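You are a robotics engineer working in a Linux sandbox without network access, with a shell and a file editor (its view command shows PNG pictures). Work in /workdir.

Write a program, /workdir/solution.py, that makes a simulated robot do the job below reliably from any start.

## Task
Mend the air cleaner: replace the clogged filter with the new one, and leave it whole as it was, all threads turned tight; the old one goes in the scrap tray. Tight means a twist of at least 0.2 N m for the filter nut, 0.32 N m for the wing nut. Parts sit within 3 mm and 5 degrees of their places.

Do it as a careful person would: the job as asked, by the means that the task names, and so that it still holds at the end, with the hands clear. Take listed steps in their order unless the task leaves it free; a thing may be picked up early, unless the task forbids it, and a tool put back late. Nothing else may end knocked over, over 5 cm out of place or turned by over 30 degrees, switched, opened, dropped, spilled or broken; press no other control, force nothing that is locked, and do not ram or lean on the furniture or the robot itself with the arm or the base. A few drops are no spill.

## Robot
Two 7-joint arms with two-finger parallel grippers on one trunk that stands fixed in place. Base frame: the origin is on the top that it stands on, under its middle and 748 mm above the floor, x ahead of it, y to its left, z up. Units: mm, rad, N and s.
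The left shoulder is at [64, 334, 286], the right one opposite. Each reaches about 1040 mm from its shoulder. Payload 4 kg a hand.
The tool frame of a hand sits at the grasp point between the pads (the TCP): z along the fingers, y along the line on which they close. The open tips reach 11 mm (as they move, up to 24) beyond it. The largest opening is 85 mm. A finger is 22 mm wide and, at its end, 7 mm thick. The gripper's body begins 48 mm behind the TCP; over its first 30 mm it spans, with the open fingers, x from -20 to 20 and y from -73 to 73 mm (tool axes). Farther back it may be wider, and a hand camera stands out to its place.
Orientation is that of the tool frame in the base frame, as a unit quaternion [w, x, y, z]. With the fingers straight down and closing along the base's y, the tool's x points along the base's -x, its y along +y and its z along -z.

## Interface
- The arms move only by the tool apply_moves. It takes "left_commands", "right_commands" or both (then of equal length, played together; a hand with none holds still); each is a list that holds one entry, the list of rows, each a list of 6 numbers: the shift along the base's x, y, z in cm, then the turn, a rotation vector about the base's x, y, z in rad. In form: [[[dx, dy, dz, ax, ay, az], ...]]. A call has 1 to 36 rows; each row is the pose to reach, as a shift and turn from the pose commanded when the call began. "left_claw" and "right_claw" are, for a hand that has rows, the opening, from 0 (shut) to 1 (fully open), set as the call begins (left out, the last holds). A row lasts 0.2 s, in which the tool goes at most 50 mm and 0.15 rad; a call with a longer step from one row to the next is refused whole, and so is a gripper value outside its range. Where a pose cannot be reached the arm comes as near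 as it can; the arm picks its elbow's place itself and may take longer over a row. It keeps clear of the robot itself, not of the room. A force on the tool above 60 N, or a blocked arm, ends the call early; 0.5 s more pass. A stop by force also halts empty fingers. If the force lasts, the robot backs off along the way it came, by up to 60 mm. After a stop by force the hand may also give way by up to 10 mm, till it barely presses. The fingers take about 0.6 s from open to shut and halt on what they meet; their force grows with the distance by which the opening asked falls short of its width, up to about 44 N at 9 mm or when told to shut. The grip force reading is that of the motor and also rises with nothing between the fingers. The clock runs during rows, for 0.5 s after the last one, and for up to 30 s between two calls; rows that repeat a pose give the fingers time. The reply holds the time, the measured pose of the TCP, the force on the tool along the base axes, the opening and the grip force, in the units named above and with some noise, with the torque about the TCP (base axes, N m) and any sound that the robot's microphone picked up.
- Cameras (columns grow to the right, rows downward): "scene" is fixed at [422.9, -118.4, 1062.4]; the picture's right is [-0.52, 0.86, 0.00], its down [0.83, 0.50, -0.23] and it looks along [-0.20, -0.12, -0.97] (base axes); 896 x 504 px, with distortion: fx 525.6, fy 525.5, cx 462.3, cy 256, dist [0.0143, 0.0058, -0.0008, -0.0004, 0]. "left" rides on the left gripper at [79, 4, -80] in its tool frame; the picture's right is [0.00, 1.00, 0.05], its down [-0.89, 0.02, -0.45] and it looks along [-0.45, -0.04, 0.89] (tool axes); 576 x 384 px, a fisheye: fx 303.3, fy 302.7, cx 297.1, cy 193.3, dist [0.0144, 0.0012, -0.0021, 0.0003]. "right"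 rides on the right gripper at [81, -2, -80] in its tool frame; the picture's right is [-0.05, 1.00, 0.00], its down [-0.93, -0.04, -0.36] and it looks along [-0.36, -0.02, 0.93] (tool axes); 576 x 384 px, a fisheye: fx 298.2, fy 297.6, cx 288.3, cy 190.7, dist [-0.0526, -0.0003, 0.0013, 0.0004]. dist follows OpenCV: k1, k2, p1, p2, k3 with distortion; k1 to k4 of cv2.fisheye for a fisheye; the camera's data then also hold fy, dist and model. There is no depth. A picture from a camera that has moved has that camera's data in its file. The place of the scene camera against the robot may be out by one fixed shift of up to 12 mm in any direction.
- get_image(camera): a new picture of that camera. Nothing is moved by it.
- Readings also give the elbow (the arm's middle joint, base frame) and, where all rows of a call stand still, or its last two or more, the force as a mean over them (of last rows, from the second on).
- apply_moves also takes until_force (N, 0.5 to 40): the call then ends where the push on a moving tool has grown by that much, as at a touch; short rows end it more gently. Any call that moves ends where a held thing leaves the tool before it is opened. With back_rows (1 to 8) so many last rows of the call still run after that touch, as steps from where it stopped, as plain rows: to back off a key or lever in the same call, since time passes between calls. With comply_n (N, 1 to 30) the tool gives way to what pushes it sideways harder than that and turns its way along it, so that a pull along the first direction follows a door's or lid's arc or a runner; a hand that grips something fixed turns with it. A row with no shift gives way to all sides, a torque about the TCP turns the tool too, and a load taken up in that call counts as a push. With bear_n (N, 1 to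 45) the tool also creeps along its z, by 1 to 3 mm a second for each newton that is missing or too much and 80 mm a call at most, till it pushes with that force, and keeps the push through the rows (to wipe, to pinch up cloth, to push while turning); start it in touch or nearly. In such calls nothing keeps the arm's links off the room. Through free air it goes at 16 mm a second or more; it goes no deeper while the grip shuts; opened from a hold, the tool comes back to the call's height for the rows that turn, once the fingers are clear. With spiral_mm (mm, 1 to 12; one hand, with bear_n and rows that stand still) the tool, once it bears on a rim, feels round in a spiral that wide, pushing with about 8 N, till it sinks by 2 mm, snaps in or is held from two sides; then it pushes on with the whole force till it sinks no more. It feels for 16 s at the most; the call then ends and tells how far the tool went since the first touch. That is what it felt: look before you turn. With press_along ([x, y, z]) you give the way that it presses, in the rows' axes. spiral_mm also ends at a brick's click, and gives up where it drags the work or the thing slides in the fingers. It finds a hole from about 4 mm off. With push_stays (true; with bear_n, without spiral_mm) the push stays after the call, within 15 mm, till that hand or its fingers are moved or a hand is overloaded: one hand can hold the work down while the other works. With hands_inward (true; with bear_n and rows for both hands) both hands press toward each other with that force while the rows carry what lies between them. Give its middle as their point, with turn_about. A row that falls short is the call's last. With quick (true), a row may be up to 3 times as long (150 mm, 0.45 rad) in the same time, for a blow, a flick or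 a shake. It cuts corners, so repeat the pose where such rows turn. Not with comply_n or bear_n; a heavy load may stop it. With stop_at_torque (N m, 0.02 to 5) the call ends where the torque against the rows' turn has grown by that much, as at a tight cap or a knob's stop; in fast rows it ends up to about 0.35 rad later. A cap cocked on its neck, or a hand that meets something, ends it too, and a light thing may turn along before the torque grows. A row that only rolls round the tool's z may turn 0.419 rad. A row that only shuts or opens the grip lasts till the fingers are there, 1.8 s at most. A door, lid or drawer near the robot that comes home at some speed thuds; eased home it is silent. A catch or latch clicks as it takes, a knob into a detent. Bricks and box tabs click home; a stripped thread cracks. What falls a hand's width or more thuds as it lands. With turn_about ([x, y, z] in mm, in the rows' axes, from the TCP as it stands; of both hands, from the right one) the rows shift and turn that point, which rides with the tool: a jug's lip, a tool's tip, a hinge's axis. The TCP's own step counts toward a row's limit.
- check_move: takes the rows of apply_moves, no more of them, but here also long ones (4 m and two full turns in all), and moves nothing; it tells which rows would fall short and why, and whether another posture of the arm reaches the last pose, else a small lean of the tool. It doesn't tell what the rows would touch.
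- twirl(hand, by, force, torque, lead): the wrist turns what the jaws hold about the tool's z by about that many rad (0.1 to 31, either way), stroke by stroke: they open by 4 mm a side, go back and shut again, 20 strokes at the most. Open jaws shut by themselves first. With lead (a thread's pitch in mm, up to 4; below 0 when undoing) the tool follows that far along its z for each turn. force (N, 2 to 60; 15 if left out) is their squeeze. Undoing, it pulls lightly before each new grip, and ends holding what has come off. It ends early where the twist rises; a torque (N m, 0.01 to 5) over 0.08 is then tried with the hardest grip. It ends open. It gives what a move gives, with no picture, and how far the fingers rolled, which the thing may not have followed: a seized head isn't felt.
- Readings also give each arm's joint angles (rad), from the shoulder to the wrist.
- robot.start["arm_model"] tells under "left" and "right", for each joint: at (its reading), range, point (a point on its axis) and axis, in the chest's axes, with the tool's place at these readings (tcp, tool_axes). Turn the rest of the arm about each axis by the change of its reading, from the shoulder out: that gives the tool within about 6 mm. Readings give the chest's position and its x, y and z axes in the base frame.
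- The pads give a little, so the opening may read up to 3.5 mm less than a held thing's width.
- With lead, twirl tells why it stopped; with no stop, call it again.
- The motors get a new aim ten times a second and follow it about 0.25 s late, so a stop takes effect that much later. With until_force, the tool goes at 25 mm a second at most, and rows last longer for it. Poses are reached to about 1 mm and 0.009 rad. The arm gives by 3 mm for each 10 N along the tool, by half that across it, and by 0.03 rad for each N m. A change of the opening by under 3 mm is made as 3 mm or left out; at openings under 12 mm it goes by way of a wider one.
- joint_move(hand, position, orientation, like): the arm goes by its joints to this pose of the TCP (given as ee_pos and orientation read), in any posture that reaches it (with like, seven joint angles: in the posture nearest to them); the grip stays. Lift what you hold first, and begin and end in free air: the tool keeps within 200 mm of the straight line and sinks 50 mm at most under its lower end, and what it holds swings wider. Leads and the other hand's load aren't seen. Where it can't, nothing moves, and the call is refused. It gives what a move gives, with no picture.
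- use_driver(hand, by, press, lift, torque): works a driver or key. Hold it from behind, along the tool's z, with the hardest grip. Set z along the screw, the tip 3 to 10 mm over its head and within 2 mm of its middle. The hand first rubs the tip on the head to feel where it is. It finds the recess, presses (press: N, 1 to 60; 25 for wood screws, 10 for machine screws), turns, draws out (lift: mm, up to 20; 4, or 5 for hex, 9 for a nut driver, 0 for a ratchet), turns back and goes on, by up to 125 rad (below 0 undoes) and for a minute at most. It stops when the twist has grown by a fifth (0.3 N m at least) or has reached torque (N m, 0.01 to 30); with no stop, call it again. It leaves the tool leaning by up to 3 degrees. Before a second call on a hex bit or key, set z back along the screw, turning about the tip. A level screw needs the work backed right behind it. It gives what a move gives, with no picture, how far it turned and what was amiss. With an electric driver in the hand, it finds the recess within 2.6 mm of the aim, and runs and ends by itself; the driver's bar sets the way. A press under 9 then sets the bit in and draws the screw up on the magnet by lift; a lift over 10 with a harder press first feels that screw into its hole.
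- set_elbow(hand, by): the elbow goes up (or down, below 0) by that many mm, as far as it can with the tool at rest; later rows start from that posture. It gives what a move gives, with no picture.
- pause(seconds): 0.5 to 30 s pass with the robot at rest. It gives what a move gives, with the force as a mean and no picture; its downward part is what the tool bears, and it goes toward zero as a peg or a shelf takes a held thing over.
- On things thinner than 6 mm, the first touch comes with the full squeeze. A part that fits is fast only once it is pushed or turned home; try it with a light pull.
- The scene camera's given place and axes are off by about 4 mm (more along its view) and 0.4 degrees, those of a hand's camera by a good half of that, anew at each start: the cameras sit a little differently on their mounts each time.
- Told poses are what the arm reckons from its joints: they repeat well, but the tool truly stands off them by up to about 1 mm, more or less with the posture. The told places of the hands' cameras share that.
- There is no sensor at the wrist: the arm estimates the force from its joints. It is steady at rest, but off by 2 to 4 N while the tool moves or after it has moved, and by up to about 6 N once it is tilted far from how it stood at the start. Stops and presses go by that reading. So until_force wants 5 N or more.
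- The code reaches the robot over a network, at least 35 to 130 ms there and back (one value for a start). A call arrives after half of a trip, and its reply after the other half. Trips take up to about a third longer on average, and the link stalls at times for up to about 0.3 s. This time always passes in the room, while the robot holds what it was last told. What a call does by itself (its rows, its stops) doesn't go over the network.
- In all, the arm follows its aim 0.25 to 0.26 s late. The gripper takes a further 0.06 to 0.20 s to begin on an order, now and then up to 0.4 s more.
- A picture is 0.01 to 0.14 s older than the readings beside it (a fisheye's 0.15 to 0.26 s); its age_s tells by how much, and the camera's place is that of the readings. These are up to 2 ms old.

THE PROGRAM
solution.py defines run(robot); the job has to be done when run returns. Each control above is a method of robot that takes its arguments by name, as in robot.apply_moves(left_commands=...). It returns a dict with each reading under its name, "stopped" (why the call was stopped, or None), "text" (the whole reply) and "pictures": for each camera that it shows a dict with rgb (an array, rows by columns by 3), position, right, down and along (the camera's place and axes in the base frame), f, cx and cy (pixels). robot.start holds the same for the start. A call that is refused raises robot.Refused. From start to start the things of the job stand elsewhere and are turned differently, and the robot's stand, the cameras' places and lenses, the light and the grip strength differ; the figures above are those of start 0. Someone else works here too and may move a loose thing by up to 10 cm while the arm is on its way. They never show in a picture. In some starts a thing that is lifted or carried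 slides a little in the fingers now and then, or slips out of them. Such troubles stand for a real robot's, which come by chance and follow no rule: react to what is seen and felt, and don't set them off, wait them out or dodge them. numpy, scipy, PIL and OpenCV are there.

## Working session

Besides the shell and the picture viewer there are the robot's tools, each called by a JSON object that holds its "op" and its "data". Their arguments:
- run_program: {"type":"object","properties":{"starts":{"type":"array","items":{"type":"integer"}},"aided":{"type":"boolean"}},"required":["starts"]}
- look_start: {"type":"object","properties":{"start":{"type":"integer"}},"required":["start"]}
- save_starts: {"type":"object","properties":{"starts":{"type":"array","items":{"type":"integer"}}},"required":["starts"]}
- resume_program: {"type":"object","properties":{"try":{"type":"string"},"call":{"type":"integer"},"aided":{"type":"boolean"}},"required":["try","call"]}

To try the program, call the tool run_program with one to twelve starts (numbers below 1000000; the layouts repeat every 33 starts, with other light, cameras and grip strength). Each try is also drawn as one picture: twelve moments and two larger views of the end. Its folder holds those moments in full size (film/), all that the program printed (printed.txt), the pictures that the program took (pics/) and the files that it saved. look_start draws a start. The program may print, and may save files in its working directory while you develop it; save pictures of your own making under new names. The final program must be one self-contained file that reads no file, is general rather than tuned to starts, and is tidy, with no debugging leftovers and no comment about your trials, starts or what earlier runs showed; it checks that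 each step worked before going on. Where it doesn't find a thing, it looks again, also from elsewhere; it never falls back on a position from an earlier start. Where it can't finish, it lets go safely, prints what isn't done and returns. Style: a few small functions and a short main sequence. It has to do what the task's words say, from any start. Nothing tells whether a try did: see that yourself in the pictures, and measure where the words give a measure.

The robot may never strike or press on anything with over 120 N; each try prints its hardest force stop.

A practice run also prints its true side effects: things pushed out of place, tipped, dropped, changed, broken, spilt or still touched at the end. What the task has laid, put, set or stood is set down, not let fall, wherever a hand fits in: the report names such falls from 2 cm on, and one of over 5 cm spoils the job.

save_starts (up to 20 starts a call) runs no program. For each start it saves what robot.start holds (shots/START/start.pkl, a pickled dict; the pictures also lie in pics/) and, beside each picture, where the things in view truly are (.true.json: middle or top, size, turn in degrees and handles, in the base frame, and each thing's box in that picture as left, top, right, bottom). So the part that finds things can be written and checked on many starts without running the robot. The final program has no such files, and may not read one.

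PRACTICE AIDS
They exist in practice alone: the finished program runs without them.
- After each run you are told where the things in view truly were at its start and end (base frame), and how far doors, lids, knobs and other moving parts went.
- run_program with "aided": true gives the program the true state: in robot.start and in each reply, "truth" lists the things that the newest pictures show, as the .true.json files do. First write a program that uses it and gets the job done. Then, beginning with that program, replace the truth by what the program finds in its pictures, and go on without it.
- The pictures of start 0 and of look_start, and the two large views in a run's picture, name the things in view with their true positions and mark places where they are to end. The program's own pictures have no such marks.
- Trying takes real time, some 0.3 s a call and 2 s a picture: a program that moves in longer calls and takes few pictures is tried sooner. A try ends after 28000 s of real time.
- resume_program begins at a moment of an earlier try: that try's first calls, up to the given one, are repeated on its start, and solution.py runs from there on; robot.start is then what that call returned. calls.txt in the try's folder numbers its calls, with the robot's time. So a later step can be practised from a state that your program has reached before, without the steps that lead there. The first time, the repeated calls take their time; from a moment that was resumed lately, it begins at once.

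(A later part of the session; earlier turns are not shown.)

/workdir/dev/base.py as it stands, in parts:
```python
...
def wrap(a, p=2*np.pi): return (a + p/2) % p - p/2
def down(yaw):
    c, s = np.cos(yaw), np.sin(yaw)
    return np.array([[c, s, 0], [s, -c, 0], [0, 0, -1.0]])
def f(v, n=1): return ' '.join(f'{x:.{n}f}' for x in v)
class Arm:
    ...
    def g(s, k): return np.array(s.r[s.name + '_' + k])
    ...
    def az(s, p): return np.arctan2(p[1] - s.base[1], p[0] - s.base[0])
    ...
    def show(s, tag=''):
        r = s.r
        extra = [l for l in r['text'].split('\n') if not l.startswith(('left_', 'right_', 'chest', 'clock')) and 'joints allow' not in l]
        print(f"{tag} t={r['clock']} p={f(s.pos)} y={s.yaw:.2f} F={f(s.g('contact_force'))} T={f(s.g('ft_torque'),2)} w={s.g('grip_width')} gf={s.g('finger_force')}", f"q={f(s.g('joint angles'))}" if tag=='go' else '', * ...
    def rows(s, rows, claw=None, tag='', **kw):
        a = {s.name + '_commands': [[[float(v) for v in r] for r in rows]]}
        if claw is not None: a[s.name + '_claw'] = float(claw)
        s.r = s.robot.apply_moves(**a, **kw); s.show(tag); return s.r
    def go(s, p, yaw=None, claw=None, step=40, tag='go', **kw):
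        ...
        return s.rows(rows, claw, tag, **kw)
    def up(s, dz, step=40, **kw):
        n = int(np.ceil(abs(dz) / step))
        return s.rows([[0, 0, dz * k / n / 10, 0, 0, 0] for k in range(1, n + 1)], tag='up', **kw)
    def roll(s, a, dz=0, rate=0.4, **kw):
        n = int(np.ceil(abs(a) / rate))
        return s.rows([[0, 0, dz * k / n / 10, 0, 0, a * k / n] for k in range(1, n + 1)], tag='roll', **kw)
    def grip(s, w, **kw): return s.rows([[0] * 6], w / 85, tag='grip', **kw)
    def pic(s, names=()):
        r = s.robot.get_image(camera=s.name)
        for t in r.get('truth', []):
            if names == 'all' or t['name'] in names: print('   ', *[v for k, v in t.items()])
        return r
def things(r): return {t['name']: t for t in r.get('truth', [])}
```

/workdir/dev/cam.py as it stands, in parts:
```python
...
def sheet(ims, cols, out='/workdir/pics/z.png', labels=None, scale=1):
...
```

View /workdir/pics/z.png

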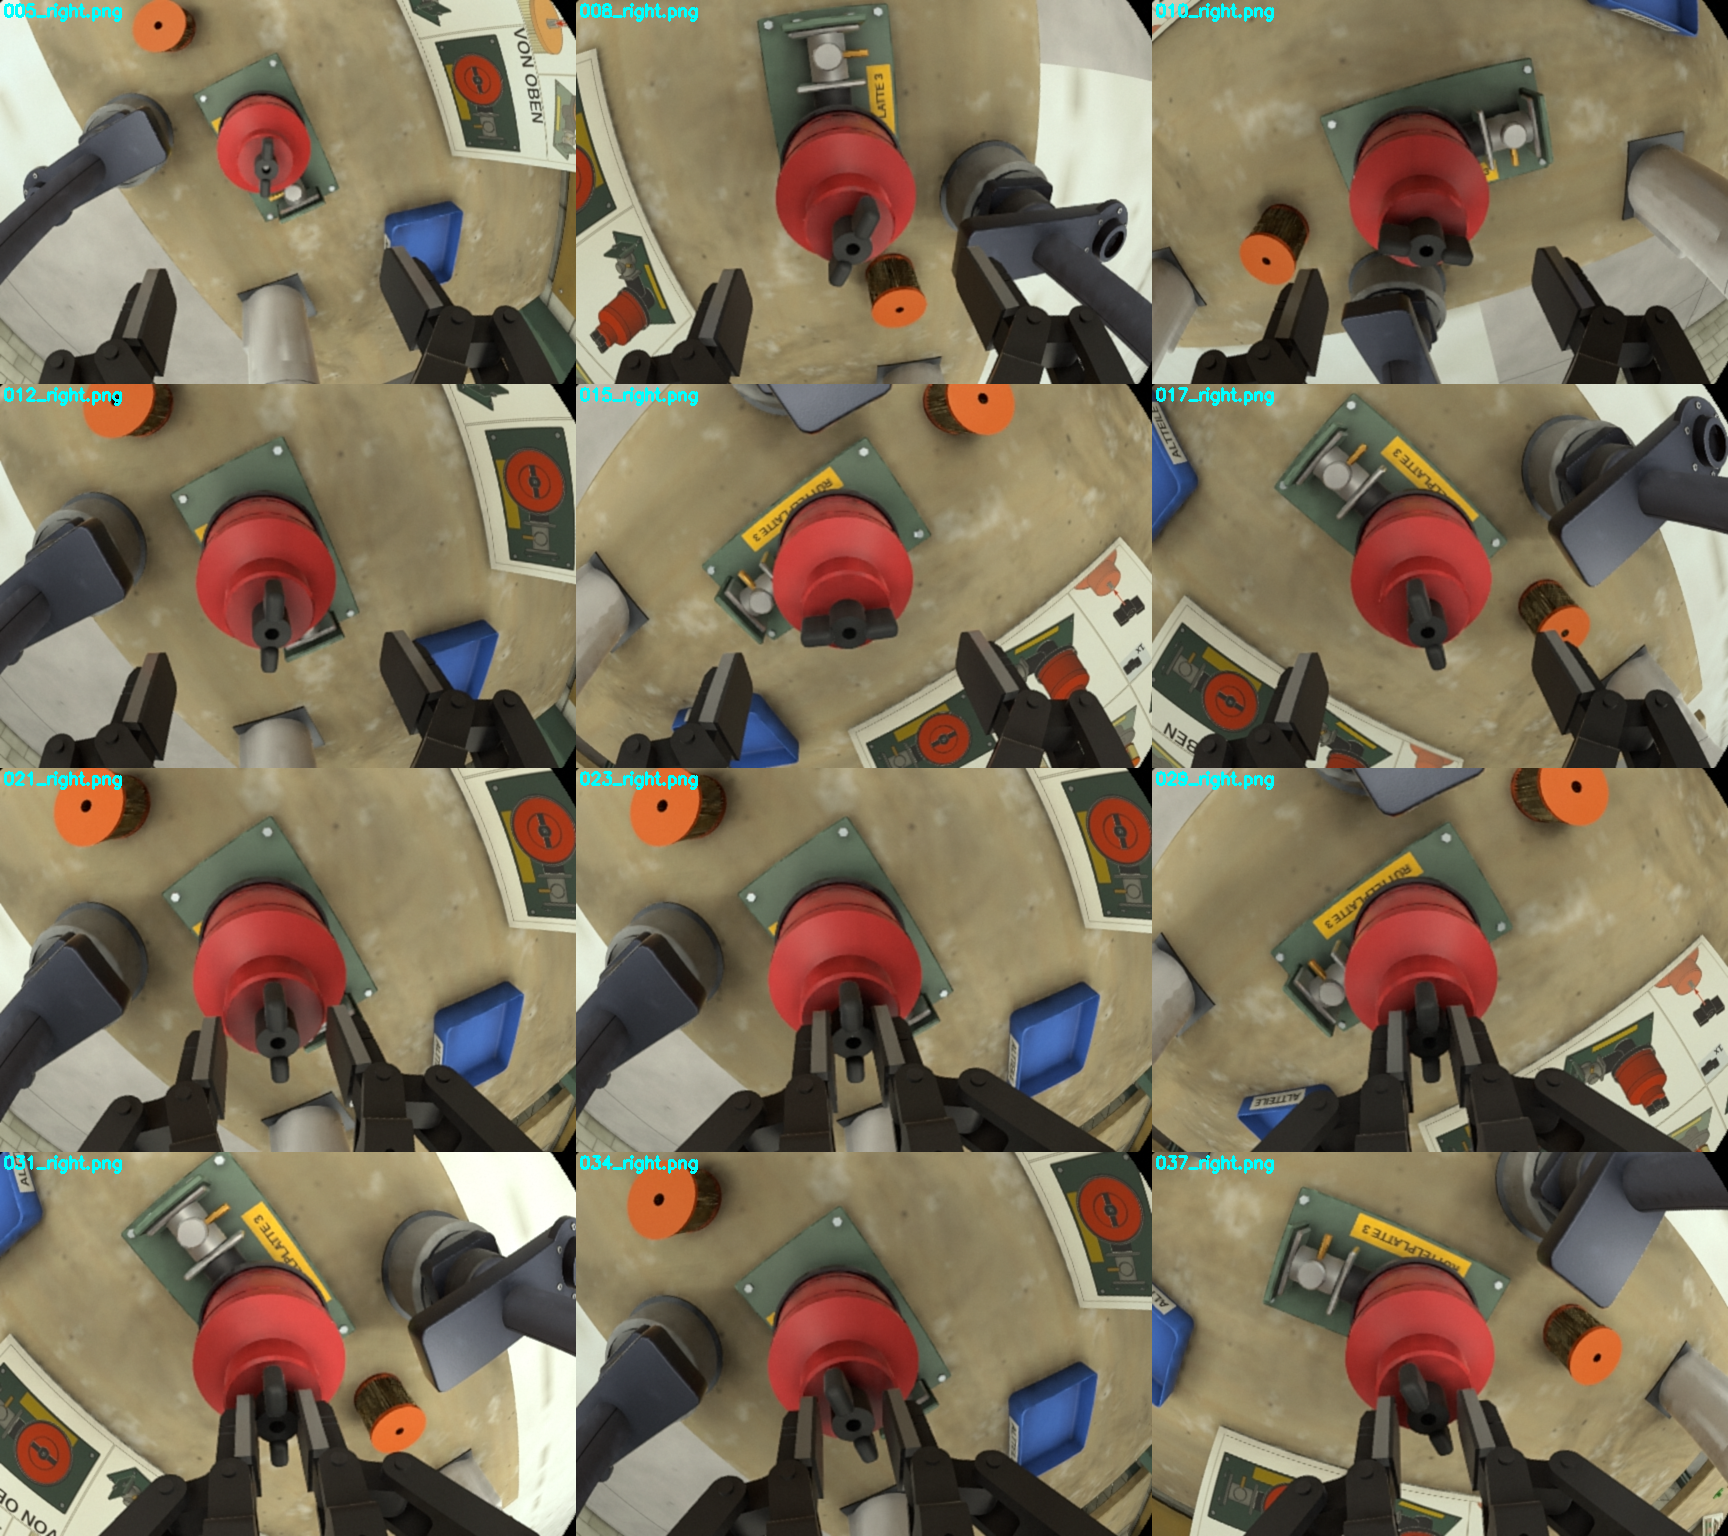

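```bash
cd /workdir; python3 - <<'EOF'
s=open('dev/base.py').read()
s=s.replace("    def up(s,","""    def jm(s, p, yaw):
        r = np.hypot(*(np.array(p[:2]) - s.base)); h = p[2] + 309.5 - 285.8
        q4 = np.arccos(np.clip((r*r + h*h - 420.8**2 - 314.4**2) / (2*420.8*314.4), -1, 1))
        q2 = np.arctan2(r, h) - np.arctan2(314.4*np.sin(q4), 420.8 + 314.4*np.cos(q4))
        like = [s.sign*s.az(p), q2, 0, q4, 0, np.pi - q2 - q4, s.sign*(yaw - s.az(p))]
        q = Rot.from_matrix(down(yaw)).as_quat()
        s.r = s.robot.joint_move(hand=s.name, position=[float(v) for v in p], orientation=[float(q[3]), *map(float, q[:3])], like=[float(v) for v in like]); s.show('go')
    def up(s,""")
open('dev/base.py','w').write(s)
EOF
cat dev/base.py > solution.py; cat >> solution.py <<'EOF'
def run(robot):
    T = things(robot.start)
    a = Arm(robot, 'right')
    W = ['wing nut']
    w = T['wing nut']; c = np.array(w['centre']); top = w['foot_top_z'][1]
    wy = a.az(c) + wrap(np.radians(w['yaw']) - a.az(c) + 1.5, np.pi) - 1.5
    a.jm([c[0], c[1], 260], wy)
    a.go([c[0], c[1], top + 4], wy, claw=0.65)
    for i in range(14):
        a.grip(0)
        a.roll(np.pi)
        a.rows([[0,0,0.25,0,0,0]]*4, tag='pull')
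        r = a.pic(W)
        if a.g('contact_force')[2] > -3: break
        a.rows([[0,0,-0.2,0,0,0]], claw=0.65)
        a.roll(-np.pi)
        a.show('go')
    a.up(30, step=5, until_force=10)
    a.pic(W)
EOF
```

```text
(no output)
```

{"op": "run_program", "data": {"starts": [15], "aided": true}}

```text
start 15: the program ran to its end; ended at 108 s after 62 calls; force stops 0; side effects: cleaner knob is still touched; picture: runs/006_start15/film.png
truly, at the start (base frame, mm): new filter middle [104.0, 94.0, 26.0], turned 52.0 degrees; filter cover middle [152.0, -53.0, 90.0], turned -86.0 degrees; wing nut middle [152.0, -53.0, 146.0], turned 64.0 degrees; cleaner scrap top [307.0, -319.0, 1.0], turned -102.0 degrees; leaflet middle [464.0, 48.0, 139.0], turned -84.0 degrees; scrap tray middle [307.0, -319.0, 15.0], turned -102.0 degrees
truly, at the end (base frame, mm): new filter middle [104.0, 94.0, 26.0], turned 52.0 degrees; filter cover middle [152.0, -53.0, 90.0], turned -86.0 degrees; wing nut middle [152.0, -51.0, 183.0], turned 68.0 degrees; cleaner scrap top [307.0, -319.0, 1.0], turned -102.0 degrees; leaflet middle [464.0, 48.0, 139.0], turned -84.0 degrees; scrap tray middle [307.0, -319.0, 15.0], turned -102.0 degrees
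 -0.23 0.02 w=55.1 gf=0.2 q=1.4 0.2 0.2 2.2 -0.1 0.8 -0.1
grip t=70.8 p=152.5 -52.6 163.2 y=1.12 F=-0.9 -0.6 -0.1 T=0.02 -0.40 0.00 w=17.5 gf=58.8 
roll t=73.8 p=151.4 -54.5 163.8 y=4.27 F=-4.2 -5.0 0.2 T=-0.20 0.14 -0.11 w=17.5 gf=58.7 
pull t=75.2 p=151.5 -54.5 163.8 y=4.27 F=-5.1 -4.3 -5.3 T=-0.14 -0.08 -0.11 w=17.5 gf=58.8 
    wing nut [152.0, -53.0, 149.0] [43.0, 18.0, 20.0] -113.0 0 [140.0, 159.0]
 t=76.7 p=152.1 -52.4 163.8 y=4.26 F=-1.7 0.4 1.0 T=-0.10 -0.29 -0.05 w=55.1 gf=0.0 
roll t=79.7 p=152.4 -53.3 164.0 y=1.12 F=-0.9 0.2 -0.7 T=-0.09 -0.21 -0.06 w=55.1 gf=0.0 
go t=79.7 p=152.4 -53.3 164.0 y=1.12 F=-0.9 0.2 -0.7 T=-0.09 -0.21 -0.06 w=55.1 gf=0.0 q=1.6 0.2 0.4 2.2 -0.1 0.8 0.0
grip t=81.2 p=152.4 -52.8 163.8 y=1.12 F=-1.9 -0.1 0.3 T=0.06 -0.44 -0.08 w=17.5 gf=58.4 
roll t=84.1 p=151.5 -54.3 164.4 y=4.26 F=-6.2 -7.2 1.6 T=0.02 -0.29 -0.09 w=17.5 gf=58.6 
pull t=85.5 p=151.5 -54.3 164.4 y=4.27 F=-6.5 -5.0 -5.4 T=0.06 -0.38 -0.08 w=17.5 gf=59.0 
    wing nut [152.0, -53.0, 150.0] [43.0, 18.0, 20.0] 68.0 0 [140.0, 160.0]
 t=87.0 p=152.3 -52.2 164.5 y=4.26 F=-1.4 -1.5 -0.5 T=0.21 -0.26 -0.10 w=55.1 gf=0.1 
roll t=89.9 p=151.8 -53.1 164.4 y=1.12 F=-0.5 -1.1 -0.4 T=0.10 -0.11 -0.11 w=55.1 gf=0.0 
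go t=89.9 p=151.8 -53.1 164.4 y=1.12 F=-0.5 -1.1 -0.4 T=0.10 -0.11 -0.11 w=55.1 gf=0.0 q=1.5 0.2 0.3 2.2 -0.1 0.8 -0.0
grip t=91.3 p=152.3 -53.3 164.3 y=1.12 F=-0.8 -3.6 1.3 T=0.09 -0.19 -0.03 w=17.5 gf=58.6 
roll t=94.3 p=151.7 -53.8 164.7 y=4.26 F=-7.0 -6.9 0.8 T=0.18 -0.16 -0.02 w=17.5 gf=59.1 
pull t=95.7 p=151.7 -53.8 164.7 y=4.27 F=-3.7 -3.5 -3.3 T=0.05 -0.13 -0.07 w=17.5 gf=58.8 
    wing nut [152.0, -53.0, 150.0] [43.0, 18.0, 20.0] -112.0 0 [140.0, 160.0]
 t=97.1 p=151.7 -52.2 165.0 y=4.26 F=-1.9 -0.1 0.8 T=-0.02 -0.31 -0.02 w=55.1 gf=0.1 
roll t=100.1 p=151.9 -52.1 164.8 y=1.11 F=-2.0 -1.5 0.7 T=0.24 -0.27 -0.05 w=55.1 gf=0.0 
go t=100.1 p=151.9 -52.1 164.8 y=1.11 F=-2.0 -1.5 0.7 T=0.24 -0.27 -0.05 w=55.1 gf=0.0 q=1.4 0.2 0.2 2.2 -0.1 0.8 -0.1
grip t=101.5 p=152.4 -52.5 165.1 y=1.12 F=0.1 -2.1 0.3 T=0.09 -0.38 -0.03 w=17.5 gf=58.8 
roll t=104.7 p=151.9 -54.2 165.0 y=4.27 F=-7.9 -6.0 1.1 T=-0.20 -0.40 0.02 w=17.5 gf=58.7 
pull t=106.1 p=151.8 -54.1 167.4 y=4.27 F=-7.6 -6.3 0.0 T=0.02 -0.47 -0.01 w=17.5 gf=58.7 
    wing nut [152.0, -53.0, 153.0] [43.0, 18.0, 20.0] 68.0 0 [143.0, 163.0]
up t=108.0 p=152.2 -52.6 196.9 y=4.26 F=-1.6 -0.9 0.2 T=0.19 -0.22 -0.11 w=17.5 gf=58.7 
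    wing nut [152.0, -51.0, 183.0] [43.0, 18.0, 20.0] 68.0 0 [173.0, 193.0]
```

```bash
cd /workdir; head -40 runs/006_start15/printed.txt
```

```text
go t=7.9 p=151.9 -53.4 259.7 y=1.12 F=-1.5 -1.5 1.4 T=0.33 -0.31 -0.06 w=85.1 gf=0.1 q=1.0 0.0 -0.3 2.0 0.0 1.1 -0.1
go t=9.1 p=151.9 -52.3 160.4 y=1.12 F=-1.7 1.2 0.7 T=-0.19 -0.23 0.17 w=55.1 gf=0.2 q=1.0 0.2 -0.3 2.2 0.1 0.8 -0.2
grip t=10.3 p=152.3 -53.0 160.3 y=1.12 F=0.0 -0.3 1.6 T=-0.14 -0.16 0.09 w=17.5 gf=58.5 
roll t=13.4 p=151.5 -54.1 160.7 y=4.27 F=-3.8 -4.7 0.7 T=0.00 0.20 0.00 w=17.5 gf=59.0 
pull t=14.8 p=151.5 -54.1 160.7 y=4.27 F=-7.0 -3.2 -3.1 T=-0.02 -0.42 -0.12 w=17.5 gf=58.9 
    wing nut [152.0, -53.0, 146.0] [43.0, 18.0, 20.0] -115.0 0 [137.0, 156.0]
 t=16.2 p=152.7 -52.9 160.8 y=4.26 F=-1.8 -0.7 1.5 T=-0.03 -0.32 0.01 w=55.1 gf=0.0 
roll t=19.2 p=151.4 -52.2 160.6 y=1.11 F=-1.2 -0.7 1.5 T=0.11 -0.22 0.00 w=55.1 gf=0.0 
go t=19.2 p=151.4 -52.2 160.6 y=1.11 F=-1.2 -0.7 1.5 T=0.11 -0.22 0.00 w=55.1 gf=0.0 q=1.5 0.2 0.4 2.2 -0.1 0.7 -0.0
grip t=20.4 p=152.5 -52.4 160.9 y=1.12 F=0.7 -1.4 0.4 T=-0.01 -0.37 -0.06 w=17.5 gf=58.5 
roll t=23.4 p=151.4 -54.4 161.3 y=4.26 F=-5.9 -6.1 0.0 T=-0.16 -0.18 -0.14 w=17.5 gf=58.1 
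pull t=24.8 p=151.3 -54.3 161.2 y=4.26 F=-6.9 -4.7 -6.8 T=-0.10 -0.42 -0.09 w=17.5 gf=58.7 
    wing nut [152.0, -53.0, 147.0] [43.0, 18.0, 20.0] 65.0 0 [137.0, 157.0]
 t=26.2 p=152.0 -52.4 161.6 y=4.26 F=-1.2 0.1 0.0 T=-0.06 -0.17 -0.04 w=55.1 gf=0.0 
roll t=29.1 p=152.1 -52.5 161.8 y=1.11 F=-1.8 -0.3 -0.6 T=-0.01 -0.31 0.00 w=55.1 gf=0.1 
go t=29.1 p=152.1 -52.5 161.8 y=1.11 F=-1.8 -0.3 -0.6 T=-0.01 -0.31 0.00 w=55.1 gf=0.1 q=1.6 0.2 0.4 2.2 -0.1 0.8 -0.0
grip t=30.6 p=152.3 -52.8 161.3 y=1.12 F=-1.5 -1.5 0.1 T=-0.04 -0.49 0.07 w=17.5 gf=58.6 
roll t=33.5 p=151.4 -54.2 161.6 y=4.27 F=-7.7 -5.1 1.3 T=-0.08 -0.62 0.10 w=17.5 gf=58.5 
pull t=35.0 p=151.4 -54.1 161.6 y=4.27 F=-7.8 -2.5 -5.5 T=-0.19 -0.45 0.06 w=17.5 gf=59.0 
    wing nut [152.0, -53.0, 147.0] [43.0, 18.0, 20.0] -114.0 0 [138.0, 157.0]
 t=36.4 p=152.5 -52.6 162.1 y=4.26 F=-1.7 -0.9 1.0 T=0.06 -0.35 0.03 w=55.1 gf=0.1 
roll t=39.4 p=152.0 -52.3 162.2 y=1.11 F=-2.1 -0.4 -1.3 T=0.10 -0.26 0.06 w=55.1 gf=0.1 
go t=39.4 p=152.0 -52.3 162.2 y=1.11 F=-2.1 -0.4 -1.3 T=0.10 -0.26 0.06 w=55.1 gf=0.1 q=1.6 0.2 0.4 2.2 -0.1 0.8 -0.0
grip t=40.8 p=152.5 -52.5 162.0 y=1.12 F=0.9 -1.0 -0.4 T=-0.03 -0.18 0.12 w=17.5 gf=58.8 
roll t=43.8 p=151.5 -54.4 162.1 y=4.26 F=-5.7 -7.6 0.9 T=0.00 -0.15 -0.07 w=17.5 gf=58.5 
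pull t=45.2 p=151.5 -54.4 162.1 y=4.27 F=-6.1 -5.8 -7.3 T=0.05 -0.23 -0.05 w=17.5 gf=59.2 
    wing nut [152.0, -53.0, 148.0] [43.0, 18.0, 20.0] 66.0 0 [138.0, 158.0]
 t=46.6 p=152.3 -52.2 162.2 y=4.26 F=-0.6 0.4 0.2 T=-0.10 -0.16 -0.02 w=55.1 gf=0.1 
roll t=49.6 p=151.5 -52.6 162.3 y=1.12 F=-0.9 -2.5 1.1 T=0.46 -0.18 -0.10 w=55.1 gf=0.0 
go t=49.6 p=151.5 -52.6 162.3 y=1.12 F=-0.9 -2.5 1.1 T=0.46 -0.18 -0.10 w=55.1 gf=0.0 q=1.5 0.2 0.4 2.2 -0.1 0.8 -0.0
grip t=50.8 p=152.6 -52.4 162.1 y=1.12 F=-1.6 -1.5 0.1 T=0.19 -0.48 -0.09 w=17.5 gf=58.7 
roll t=53.8 p=151.4 -54.4 162.5 y=4.27 F=-5.5 -6.9 0.1 T=0.06 -0.10 -0.09 w=17.5 gf=58.8 
pull t=55.2 p=151.4 -54.3 162.5 y=4.27 F=-5.1 -4.9 -5.9 T=0.03 -0.02 -0.08 w=17.5 gf=58.7 
    wing nut [152.0, -53.0, 148.0] [43.0, 18.0, 20.0] -114.0 0 [139.0, 158.0]
 t=56.6 p=151.7 -52.4 163.1 y=4.26 F=-1.0 -0.9 0.3 T=0.21 -0.12 0.06 w=55.1 gf=0.1 
roll t=59.6 p=152.5 -52.4 162.8 y=1.11 F=-2.0 0.0 0.5 T=0.06 -0.27 -0.02 w=55.1 gf=0.0 
go t=59.6 p=152.5 -52.4 162.8 y=1.11 F=-2.0 0.0 0.5 T=0.06 -0.27 -0.02 w=55.1 gf=0.0 q=1.5 0.2 0.3 2.2 -0.1 0.8 -0.0
grip t=60.8 p=152.7 -52.4 162.7 y=1.11 F=-1.7 0.6 0.4 T=-0.07 -0.28 0.01 w=17.5 gf=58.7 
roll t=63.8 p=151.2 -54.3 163.0 y=4.27 F=-8.0 -6.4 -1.1 T=0.03 -0.44 -0.07 w=17.5 gf=58.5 
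pull t=65.2 p=151.2 -54.3 163.0 y=4.27 F=-7.4 -4.1 -4.5 T=-0.18 -0.38 -0.02 w=17.5 gf=59.1 
```

```bash
cd /workdir; cat dev/base.py > solution.py; cat >> solution.py <<'EOF'
def run(robot):
    a = Arm(robot, 'right')
    W = ['wing nut']; C=['filter cover']
    c = np.array([151.95, -53.4])
    a.jm([290, -50, 190], 2.5)
    a.pic(W)
    a.go([290, -50, 30])
    a.up(-16, step=1.5, until_force=6)
    a.pic(W)
    a.grip(40)
    a.up(25)
    a.pic(W)
    a.up(170)
    a.jm([*c, 190], 1.2)
    a.pic(C)
    a.go([*c, 140], claw=0.8)
    a.pic(C)
    a.grip(0)
    a.pic(C)
    a.up(115, step=20)
    a.pic(C)
    a.jm([260, 60, 250], 2.5)
    a.go([260, 60, 102])
    a.up(-16, step=1.5, until_force=6)
    a.grip(70)
    a.up(40)
    a.pic(C)
    a.up(80)
    a.jm([*c, 210], 1.2)
    a.pic('all')
    a.go([*c, 160], claw=1)
    a.pic()
    a.go([*c, 135], claw=1)
    a.pic()
    robot.get_image(camera='scene')
EOF
```

```text
(no output)
```

{"op": "resume_program", "data": {"try": "006_start15", "call": 61, "aided": true}}

```text
start 15: the program ran to its end; ended at 149 s after 31 calls; force stops 2, the hardest at 150 N; side effects: none; picture: runs/007_start15/film.png
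truly, at the start (base frame, mm): new filter middle [104.0, 94.0, 26.0], turned 52.0 degrees; filter cover middle [152.0, -53.0, 90.0], turned -86.0 degrees; wing nut middle [152.0, -53.0, 146.0], turned 64.0 degrees; cleaner scrap top [307.0, -319.0, 1.0], turned -102.0 degrees; leaflet middle [464.0, 48.0, 139.0], turned -84.0 degrees; scrap tray middle [307.0, -319.0, 15.0], turned -102.0 degrees
truly, at the end (base frame, mm): new filter middle [104.0, 94.0, 26.0], turned 52.0 degrees; filter cover middle [258.0, 62.0, 43.0], turned 16.0 degrees; filter nut middle [152.0, -53.0, 110.0], turned -86.0 degrees; wing nut middle [285.0, -82.0, 6.0], turned -10.0 degrees; clogged filter middle [152.0, -53.0, 73.0], turned -86.0 degrees; cleaner scrap top [307.0, -319.0, 1.0], turned -102.0 degrees; leaflet middle [464.0, 48.0, 139.0], turned -84.0 degrees; scrap tray middle [307.0, -319.0, 15.0], turned -102.0 degrees
 F=-2.7 0.6 0.4 T=-0.13 -0.45 0.12 w=44.5 gf=58.2  stops so far: 2, the hardest at 150 N
    filter cover [152.0, -53.0, 90.0] [80.0, 80.0, 92.0] -59.0 0 [44.0, 136.0]
up t=129.8 p=151.9 -53.9 255.7 y=1.20 F=-1.0 -0.7 1.6 T=0.09 -0.27 -0.07 w=44.5 gf=58.3  stops so far: 2, the hardest at 150 N
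    filter cover [152.0, -52.0, 205.0] [80.0, 80.0, 92.0] -59.0 0 [159.0, 251.0]
go t=134.9 p=260.2 59.8 249.5 y=2.50 F=-1.0 -0.3 0.8 T=-0.10 -0.25 -0.03 w=44.5 gf=58.5 q=1.1 0.4 -0.0 1.6 0.0 1.2 1.4 stops so far: 2, the hardest at 150 N
go t=136.3 p=259.6 60.5 102.1 y=2.50 F=-2.9 -0.4 -1.1 T=-0.01 -0.48 -0.06 w=44.5 gf=58.1 q=1.1 0.6 -0.0 1.8 0.0 0.7 1.4 stops so far: 2, the hardest at 150 N
up t=138.8 p=259.6 60.5 93.6 y=2.50 F=-2.1 -0.4 0.7 T=0.01 -0.22 0.08 w=44.5 gf=58.2  stops so far: 2, the hardest at 150 N stopped in row 10 (right hand): the force on the tool changed by as much as was asked; the commanded pose now lies on the row's line, as far along as the tool got
grip t=140.0 p=259.6 60.5 93.5 y=2.50 F=-2.0 -0.3 0.2 T=0.01 -0.29 0.08 w=70.3 gf=0.0  stops so far: 2, the hardest at 150 N
up t=140.8 p=259.1 60.3 133.9 y=2.50 F=-1.5 -1.3 -1.1 T=0.19 -0.25 -0.11 w=70.3 gf=0.0  stops so far: 2, the hardest at 150 N
    filter cover [258.0, 62.0, 43.0] [80.0, 80.0, 92.0] 16.0 0 [-3.0, 89.0]
up t=142.0 p=259.6 60.1 213.8 y=2.50 F=-1.6 -2.6 0.4 T=0.37 -0.25 -0.10 w=70.3 gf=0.0  stops so far: 2, the hardest at 150 N
go t=146.9 p=152.0 -53.4 210.3 y=1.20 F=-1.6 0.4 1.1 T=0.02 -0.12 0.02 w=70.3 gf=0.1 q=1.3 0.1 0.1 2.1 -0.0 0.9 -0.0 stops so far: 2, the hardest at 150 N
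    new filter [104.0, 94.0, 26.0] [55.0, 55.0, 59.0] 52.0 0 [-3.0, 56.0]
    filter cover [258.0, 62.0, 43.0] [80.0, 80.0, 92.0] 16.0 0 [-3.0, 89.0]
    filter nut [152.0, -53.0, 110.0] [26.0, 26.0, 16.0] -86.0 0 [103.0, 118.0]
    wing nut [285.0, -82.0, 6.0] [43.0, 18.0, 20.0] -10.0 90 [-8.0, 19.0]
    clogged filter [152.0, -53.0, 73.0] [55.0, 55.0, 59.0] -86.0 0 [44.0, 103.0]
    cleaner scrap [307.0, -319.0, 1.0] [137.0, 115.0] -102.0
    leaflet [464.0, 48.0, 139.0] [450.0, 207.0, 285.0] -84.0 0 [-3.0, 282.0]
    scrap tray [307.0, -319.0, 15.0] [143.0, 121.0, 36.0] -102.0 0 [-3.0, 33.0]
go t=148.0 p=151.5 -53.3 159.6 y=1.20 F=-1.7 -0.9 -0.6 T=0.13 -0.35 0.00 w=85.1 gf=0.1 q=1.3 0.2 0.1 2.2 -0.0 0.8 -0.0 stops so far: 2, the hardest at 150 N
go t=148.9 p=152.3 -54.1 134.9 y=1.20 F=-1.6 -1.6 0.6 T=0.30 -0.09 0.04 w=85.1 gf=0.2 q=1.3 0.2 0.1 2.3 -0.0 0.7 -0.0 stops so far: 2, the hardest at 150 N
```

```bash
cd /workdir/dev; cat > last.py <<'EOF'
from cam import *; import glob,sys
d=sorted(glob.glob('/workdir/runs/*'))[-1] if len(sys.argv)<2 else glob.glob(f'/workdir/runs/{sys.argv[1]}_*')[0]
fs=[f for f in sorted(glob.glob(d+'/pics/*.png')) if 'scene' not in f and '/000_' not in f]
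if len(sys.argv)>2: fs=eval('fs['+sys.argv[2]+']')
print(d,len(fs))
sheet(fs,3 if len(fs)<=12 else 5,labels=[f[-13:] for f in fs],scale=1 if len(fs)<=12 else 0.6)
EOF
python3 last.py
```

```text
/workdir/runs/007_start15 11
```

View /workdir/pics/z.png

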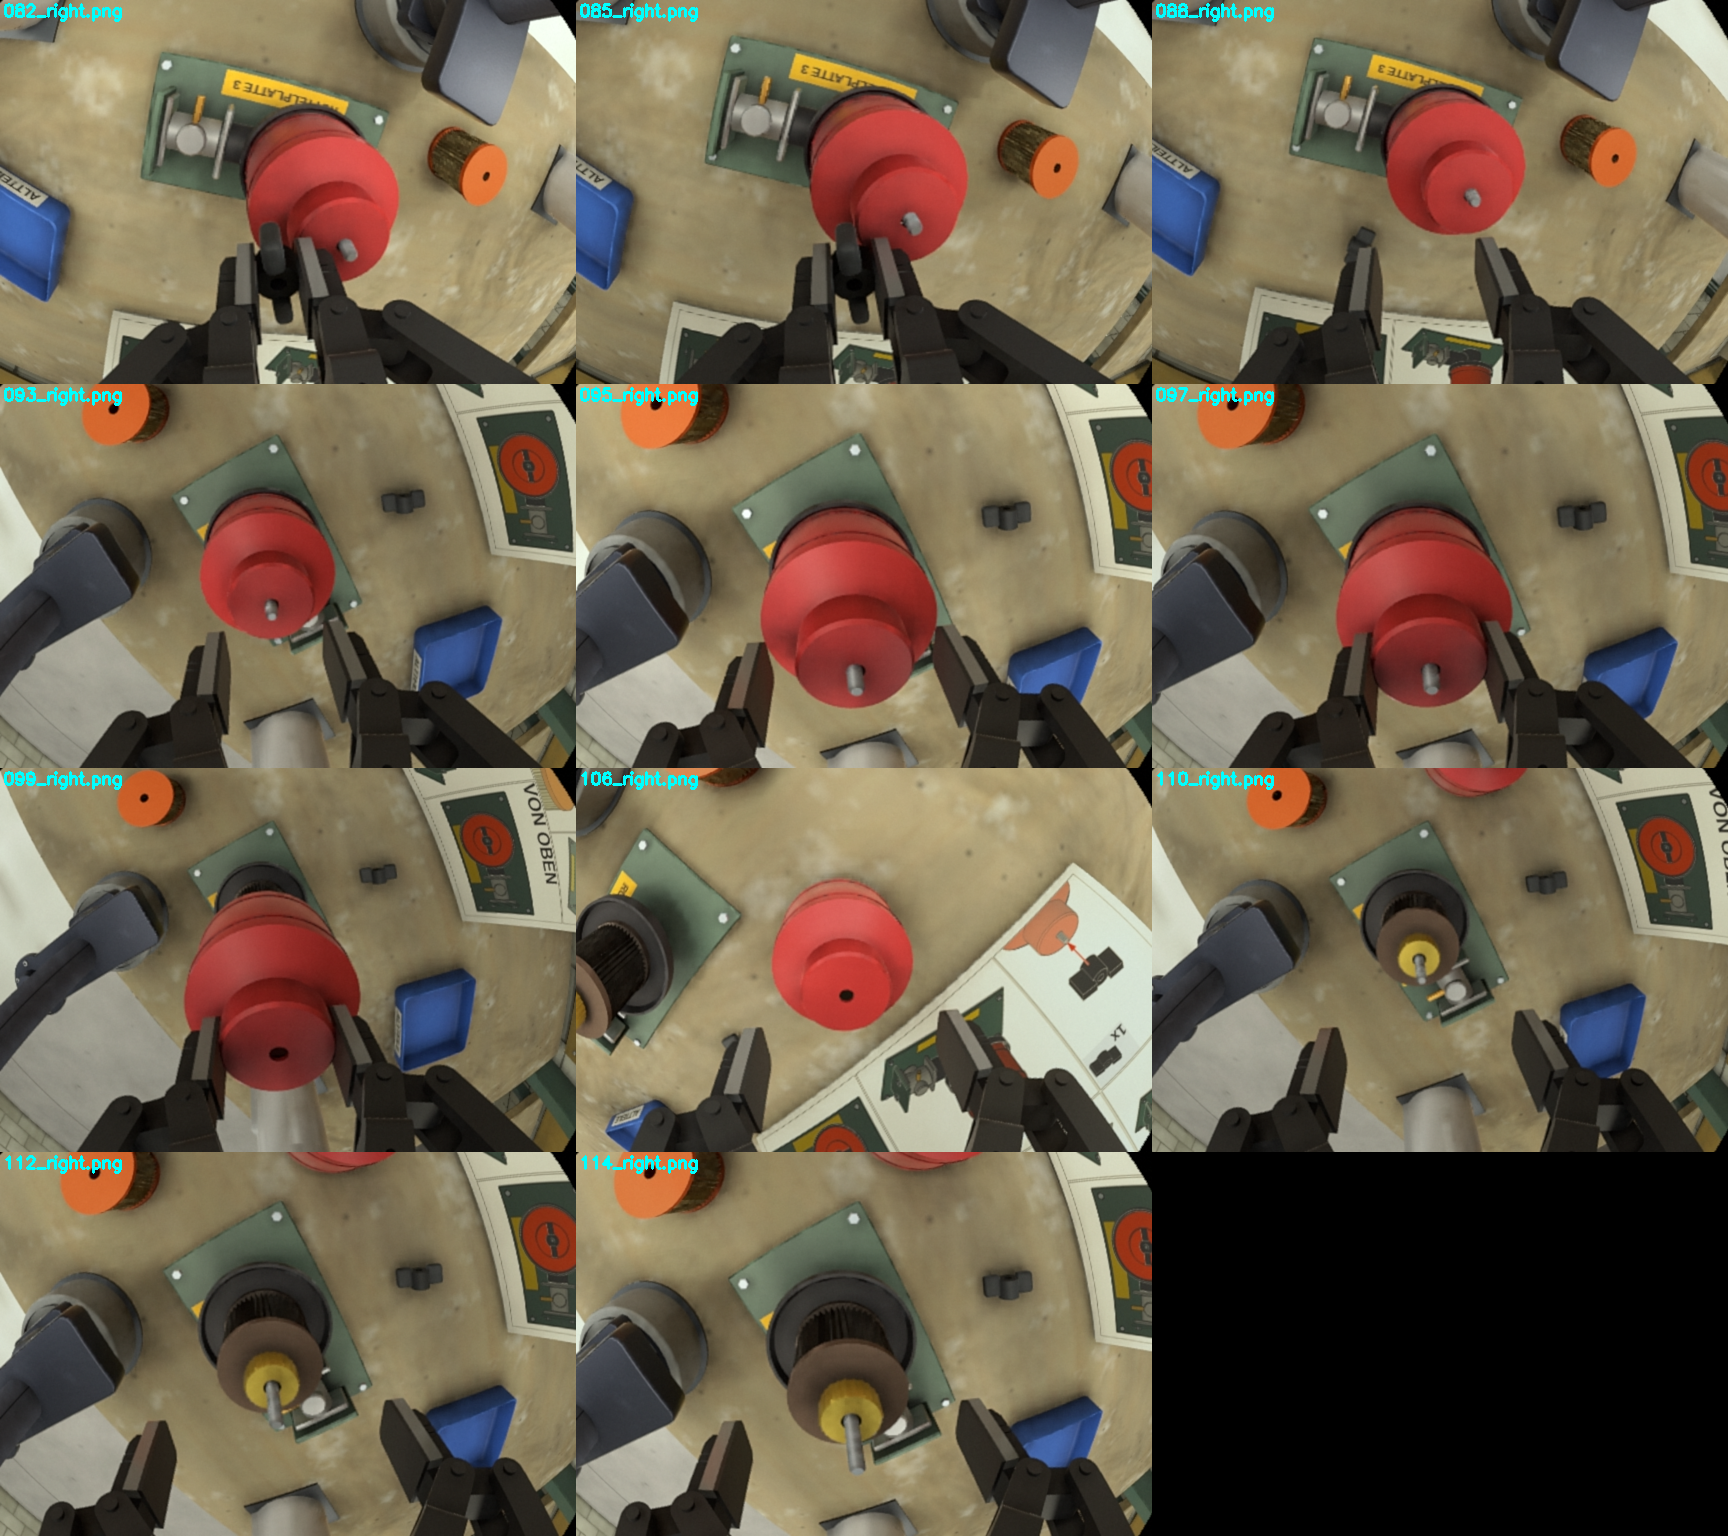

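```bash
cd /workdir; head -16 runs/007_start15/printed.txt; sed -n 58,66p runs/007_start15/calls.txt
```

```text
go t=111.0 p=166.7 -80.7 159.7 y=3.54 F=-2.2 -1.5 -0.3 T=0.24 -0.41 -0.01 w=17.5 gf=58.5 q=0.2 0.3 -1.1 2.3 0.4 0.8 2.0 stops so far: 1, the hardest at 60 N stopped (right hand): the force on the tool passed its limit at 60 N (the readings are from after the stop); the commanded pose is now the measured one
    wing nut [167.0, -80.0, 145.0] [43.0, 18.0, 20.0] 28.0 2 [135.0, 155.0]
go t=112.1 p=180.0 -70.0 161.2 y=3.57 F=-4.1 -1.9 2.7 T=0.32 -0.40 -0.16 w=17.5 gf=58.5 q=0.2 0.4 -1.1 2.2 0.4 0.8 2.0 stops so far: 2, the hardest at 150 N stopped in row 2 (right hand): the force on the tool passed its limit at 150 N (the readings are from after the stop); the commanded pose is now the measured one
up t=113.2 p=177.8 -69.9 159.2 y=3.57 F=-2.1 -0.3 1.6 T=0.02 -0.31 0.01 w=17.5 gf=58.2  stops so far: 2, the hardest at 150 N stopped in row 3 (right hand): the force on the tool changed by as much as was asked; the commanded pose now lies on the row's line, as far along as the tool got
    wing nut [178.0, -69.0, 145.0] [43.0, 18.0, 20.0] 30.0 3 [134.0, 156.0]
grip t=114.6 p=177.8 -69.8 159.2 y=3.57 F=-2.0 -0.1 1.3 T=0.02 -0.29 0.00 w=39.9 gf=0.0  heard: thud stops so far: 2, the hardest at 150 N
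up t=115.4 p=177.8 -69.8 184.4 y=3.57 F=-0.6 -1.4 -0.3 T=0.15 -0.07 -0.13 w=39.9 gf=0.1  stops so far: 2, the hardest at 150 N
    wing nut [285.0, -82.0, 6.0] [43.0, 18.0, 20.0] -10.0 90 [-8.0, 19.0]
up t=117.3 p=178.1 -70.3 354.3 y=3.57 F=-1.0 -0.8 -0.2 T=0.08 -0.15 -0.09 w=39.9 gf=0.1  stops so far: 2, the hardest at 150 N
go t=124.9 p=152.0 -53.1 189.9 y=1.20 F=-3.0 -0.6 -0.1 T=0.07 -0.51 0.05 w=39.9 gf=0.1 q=1.2 0.1 -0.0 2.1 0.0 0.9 -0.1 stops so far: 2, the hardest at 150 N
    filter cover [152.0, -53.0, 90.0] [80.0, 80.0, 92.0] -59.0 0 [44.0, 136.0]
go t=126.0 p=151.9 -54.2 139.8 y=1.20 F=-2.3 1.1 0.3 T=-0.17 -0.41 0.13 w=68.0 gf=0.1 q=1.2 0.2 -0.0 2.2 0.0 0.7 -0.1 stops so far: 2, the hardest at 150 N
    filter cover [152.0, -53.0, 90.0] [80.0, 80.0, 92.0] -59.0 0 [44.0, 136.0]
grip t=127.9 p=151.8 -54.3 140.2 y=1.20 F=-2.7 0.6 0.4 T=-0.13 -0.45 0.12 w=44.5 gf=58.2  stops so far: 2, the hardest at 150 N
    filter cover [152.0, -53.0, 90.0] [80.0, 80.0, 92.0] -59.0 0 [44.0, 136.0]
up t=129.8 p=151.9 -53.9 255.7 y=1.20 F=-1.0 -0.7 1.6 T=0.09 -0.27 -0.07 w=44.5 gf=58.3  stops so far: 2, the hardest at 150 N
58 104.7 s apply_moves
59 106.1 s apply_moves
60 106.2 s get_image
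61 108.0 s apply_moves
62 111.0 s joint_move
63 111.1 s get_image
64 112.1 s apply_moves
65 113.2 s apply_moves
66 113.3 s get_image
```

```bash
cd /workdir; tail -2 runs/007_start15/calls.txt; sed -i "s/and 'joints allow' not in l/and 'joints allow' not in l and 'stops so far' not in l/" dev/base.py; cat dev/base.py > solution.py; cat >> solution.py <<'EOF'
def run(robot):
    a = Arm(robot, 'right')
    N = ['filter nut']
    c = np.array([151.95, -53.4])
    a.go([*c, 129.5], a.az(c) - 1, claw=0.45)
    a.r = robot.twirl(hand='right', by=-12, lead=-1.0, force=40); a.show('twirl')
    a.pic(N)
    a.roll(a.az(c) - 2.5 - a.yaw)
    for i in range(10):
        a.grip(0)
        a.roll(5.0, dz=0.8)
        a.rows([[0,0,0.3,0,0,0]]*3, tag='pull')
        r = a.pic(N)
        if a.g('contact_force')[2] > -2.5: break
        a.rows([[0,0,-0.3,0,0,0]], claw=0.42)
        a.roll(-5.0)
    a.show('go')
    a.up(55, step=5, until_force=10)
    a.pic(N)
EOF
```

```text
91 149.0 s get_image
92 149.1 s get_image
```

{"op": "resume_program", "data": {"try": "007_start15", "call": 92, "aided": true}}

```text
start 15: the program ran to its end; ended at 294 s after 40 calls; force stops 2, the hardest at 150 N; side effects: cleaner nut is still touched; picture: runs/008_start15/film.png
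truly, at the start (base frame, mm): new filter middle [104.0, 94.0, 26.0], turned 52.0 degrees; filter cover middle [152.0, -53.0, 90.0], turned -86.0 degrees; wing nut middle [152.0, -53.0, 146.0], turned 64.0 degrees; cleaner scrap top [307.0, -319.0, 1.0], turned -102.0 degrees; leaflet middle [464.0, 48.0, 139.0], turned -84.0 degrees; scrap tray middle [307.0, -319.0, 15.0], turned -102.0 degrees
truly, at the end (base frame, mm): new filter middle [104.0, 94.0, 26.0], turned 52.0 degrees; filter cover middle [258.0, 62.0, 43.0], turned 16.0 degrees; filter nut middle [151.0, -54.0, 176.0], turned 160.0 degrees; wing nut middle [285.0, -82.0, 6.0], turned -10.0 degrees; clogged filter middle [152.0, -53.0, 73.0], turned -86.0 degrees; cleaner scrap top [307.0, -319.0, 1.0], turned -102.0 degrees; leaflet middle [464.0, 48.0, 139.0], turned -84.0 degrees; scrap tray middle [307.0, -319.0, 15.0], turned -102.0 degrees
gf=59.2 
    filter nut [152.0, -53.0, 115.0] [26.0, 26.0, 16.0] 94.0 0 [107.0, 122.0]
 t=243.1 p=151.0 -53.5 132.8 y=3.75 F=-0.8 1.2 0.9 T=-0.12 -0.17 -0.09 w=36.1 gf=0.0 
roll t=247.3 p=151.5 -53.1 132.4 y=-1.25 F=-1.4 -0.3 -0.4 T=0.05 -0.25 0.02 w=36.1 gf=0.0 
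grip t=248.5 p=151.8 -53.3 133.1 y=-1.25 F=-1.8 -0.8 1.8 T=0.19 -0.19 -0.05 w=25.5 gf=58.8 
roll t=252.8 p=152.0 -53.4 134.0 y=3.76 F=-2.4 -2.2 2.9 T=-0.04 -0.30 -0.01 w=25.5 gf=58.0 
pull t=254.0 p=152.0 -53.4 134.0 y=3.75 F=-1.9 0.1 -6.3 T=0.04 -0.32 0.00 w=25.5 gf=58.9 
    filter nut [152.0, -53.0, 116.0] [26.0, 26.0, 16.0] 21.0 0 [108.0, 123.0]
 t=255.4 p=152.0 -53.5 134.0 y=3.75 F=-2.1 -0.1 1.9 T=-0.14 -0.36 -0.02 w=35.7 gf=0.1 
roll t=259.6 p=152.3 -53.4 133.6 y=-1.25 F=-2.7 0.8 0.9 T=-0.18 -0.45 -0.06 w=35.7 gf=0.0 
grip t=260.8 p=152.0 -53.4 133.3 y=-1.25 F=-2.2 0.1 1.3 T=0.06 -0.29 -0.05 w=26.2 gf=59.1 
roll t=265.0 p=152.1 -53.8 134.2 y=3.75 F=-1.6 -1.8 0.1 T=0.17 -0.27 -0.05 w=26.2 gf=59.1 
pull t=266.2 p=152.1 -53.8 134.2 y=3.75 F=-1.0 0.7 -10.0 T=0.04 -0.21 -0.03 w=26.2 gf=58.9 
    filter nut [152.0, -53.0, 117.0] [26.0, 26.0, 16.0] -53.0 0 [109.0, 124.0]
 t=267.7 p=152.0 -53.8 134.2 y=3.75 F=-3.1 -1.5 0.0 T=0.17 -0.52 -0.10 w=36.1 gf=0.1 
roll t=271.9 p=151.7 -53.7 134.6 y=-1.25 F=-1.6 -1.3 0.6 T=0.21 -0.27 -0.15 w=36.1 gf=0.2 
grip t=273.1 p=152.0 -53.8 134.5 y=-1.25 F=-1.2 0.1 -0.4 T=0.10 -0.35 -0.13 w=25.5 gf=58.7 
roll t=277.3 p=151.9 -53.5 135.2 y=3.75 F=-2.9 -1.7 1.2 T=-0.02 -0.38 -0.02 w=25.5 gf=59.2 
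pull t=278.5 p=151.9 -53.5 135.2 y=3.75 F=-2.3 1.2 -9.5 T=0.01 -0.38 -0.02 w=25.5 gf=58.8 
    filter nut [152.0, -53.0, 118.0] [26.0, 26.0, 16.0] -127.0 0 [110.0, 125.0]
 t=280.0 p=151.9 -53.5 135.2 y=3.75 F=-1.7 -1.0 -0.4 T=0.00 -0.36 -0.08 w=35.7 gf=0.1 
roll t=284.2 p=151.1 -53.3 134.8 y=-1.25 F=-1.3 -0.3 -0.6 T=0.00 -0.27 -0.09 w=35.7 gf=0.1 
grip t=285.4 p=152.0 -53.4 135.7 y=-1.25 F=-0.5 0.3 1.7 T=0.03 -0.22 -0.01 w=25.8 gf=58.6 
roll t=289.6 p=152.0 -53.3 136.0 y=3.76 F=-1.5 -1.7 2.9 T=0.33 -0.08 0.04 w=25.8 gf=58.7 
pull t=290.8 p=151.8 -53.8 139.0 y=3.75 F=-2.5 -0.8 -1.8 T=0.10 -0.45 -0.06 w=25.8 gf=58.8 
    filter nut [152.0, -54.0, 121.0] [26.0, 26.0, 16.0] 160.0 0 [113.0, 129.0]
go t=290.8 p=151.8 -53.8 139.0 y=3.75 F=-2.5 -0.8 -1.8 T=0.10 -0.45 -0.06 w=25.8 gf=58.8 q=0.3 0.9 -1.6 2.2 1.0 1.2 1.4
up t=293.7 p=151.8 -54.0 193.8 y=3.75 F=-1.7 -0.3 -0.3 T=-0.02 -0.22 -0.14 w=25.8 gf=59.0 
    filter nut [151.0, -54.0, 176.0] [26.0, 26.0, 16.0] 160.0 0 [168.0, 184.0]
```

```bash
cd /workdir; head -16 runs/008_start15/printed.txt; grep -c pull runs/008_start15/printed.txt; tail -1 runs/008_start15/calls.txt
```

```text
go t=151.3 p=152.4 -52.5 129.5 y=0.25 F=-2.3 0.1 0.5 T=-0.02 -0.36 -0.08 w=38.8 gf=0.1 q=1.4 0.3 0.2 2.3 -0.1 0.6 -0.9
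twirl t=219.2 p=151.6 -53.4 131.1 y=2.81 F=-3.0 1.8 0.2 T=-0.24 -0.47 -0.01 w=38.8 gf=0.0  fingers rolled: -12.008 strokes: 6
    filter nut [152.0, -53.0, 113.0] [26.0, 26.0, 16.0] -119.0 0 [105.0, 120.0]
roll t=222.9 p=151.3 -53.2 131.4 y=-1.25 F=-2.5 -0.4 -0.1 T=0.07 -0.39 -0.04 w=38.8 gf=0.1 
grip t=224.1 p=151.6 -53.1 131.2 y=-1.25 F=-2.0 1.5 -0.2 T=-0.20 -0.42 -0.06 w=25.5 gf=58.7 
roll t=228.4 p=152.3 -53.4 132.0 y=3.75 F=-2.8 -0.1 0.3 T=-0.08 -0.30 -0.05 w=25.5 gf=58.9 
pull t=229.6 p=152.3 -53.4 132.0 y=3.75 F=-2.3 1.7 -9.1 T=-0.07 -0.36 -0.05 w=25.5 gf=58.4 
    filter nut [152.0, -53.0, 114.0] [26.0, 26.0, 16.0] 168.0 0 [106.0, 121.0]
 t=231.1 p=152.3 -53.4 132.0 y=3.75 F=-2.2 0.7 0.9 T=-0.08 -0.39 -0.03 w=35.7 gf=0.1 
roll t=235.2 p=151.9 -53.3 132.5 y=-1.25 F=-2.3 0.3 1.3 T=-0.10 -0.41 0.03 w=35.7 gf=0.2 
grip t=236.2 p=151.8 -53.1 131.9 y=-1.25 F=-3.0 0.5 0.8 T=-0.08 -0.49 0.01 w=26.2 gf=58.6 
roll t=240.4 p=152.1 -53.4 132.6 y=3.76 F=-2.2 -1.4 0.6 T=0.12 -0.41 -0.03 w=26.2 gf=58.6 
pull t=241.6 p=152.1 -53.4 132.6 y=3.75 F=0.4 1.1 -8.6 T=0.15 -0.45 -0.05 w=26.2 gf=59.2 
    filter nut [152.0, -53.0, 115.0] [26.0, 26.0, 16.0] 94.0 0 [107.0, 122.0]
 t=243.1 p=151.0 -53.5 132.8 y=3.75 F=-0.8 1.2 0.9 T=-0.12 -0.17 -0.09 w=36.1 gf=0.0 
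roll t=247.3 p=151.5 -53.1 132.4 y=-1.25 F=-1.4 -0.3 -0.4 T=0.05 -0.25 0.02 w=36.1 gf=0.0 
6
132 293.8 s get_image
```

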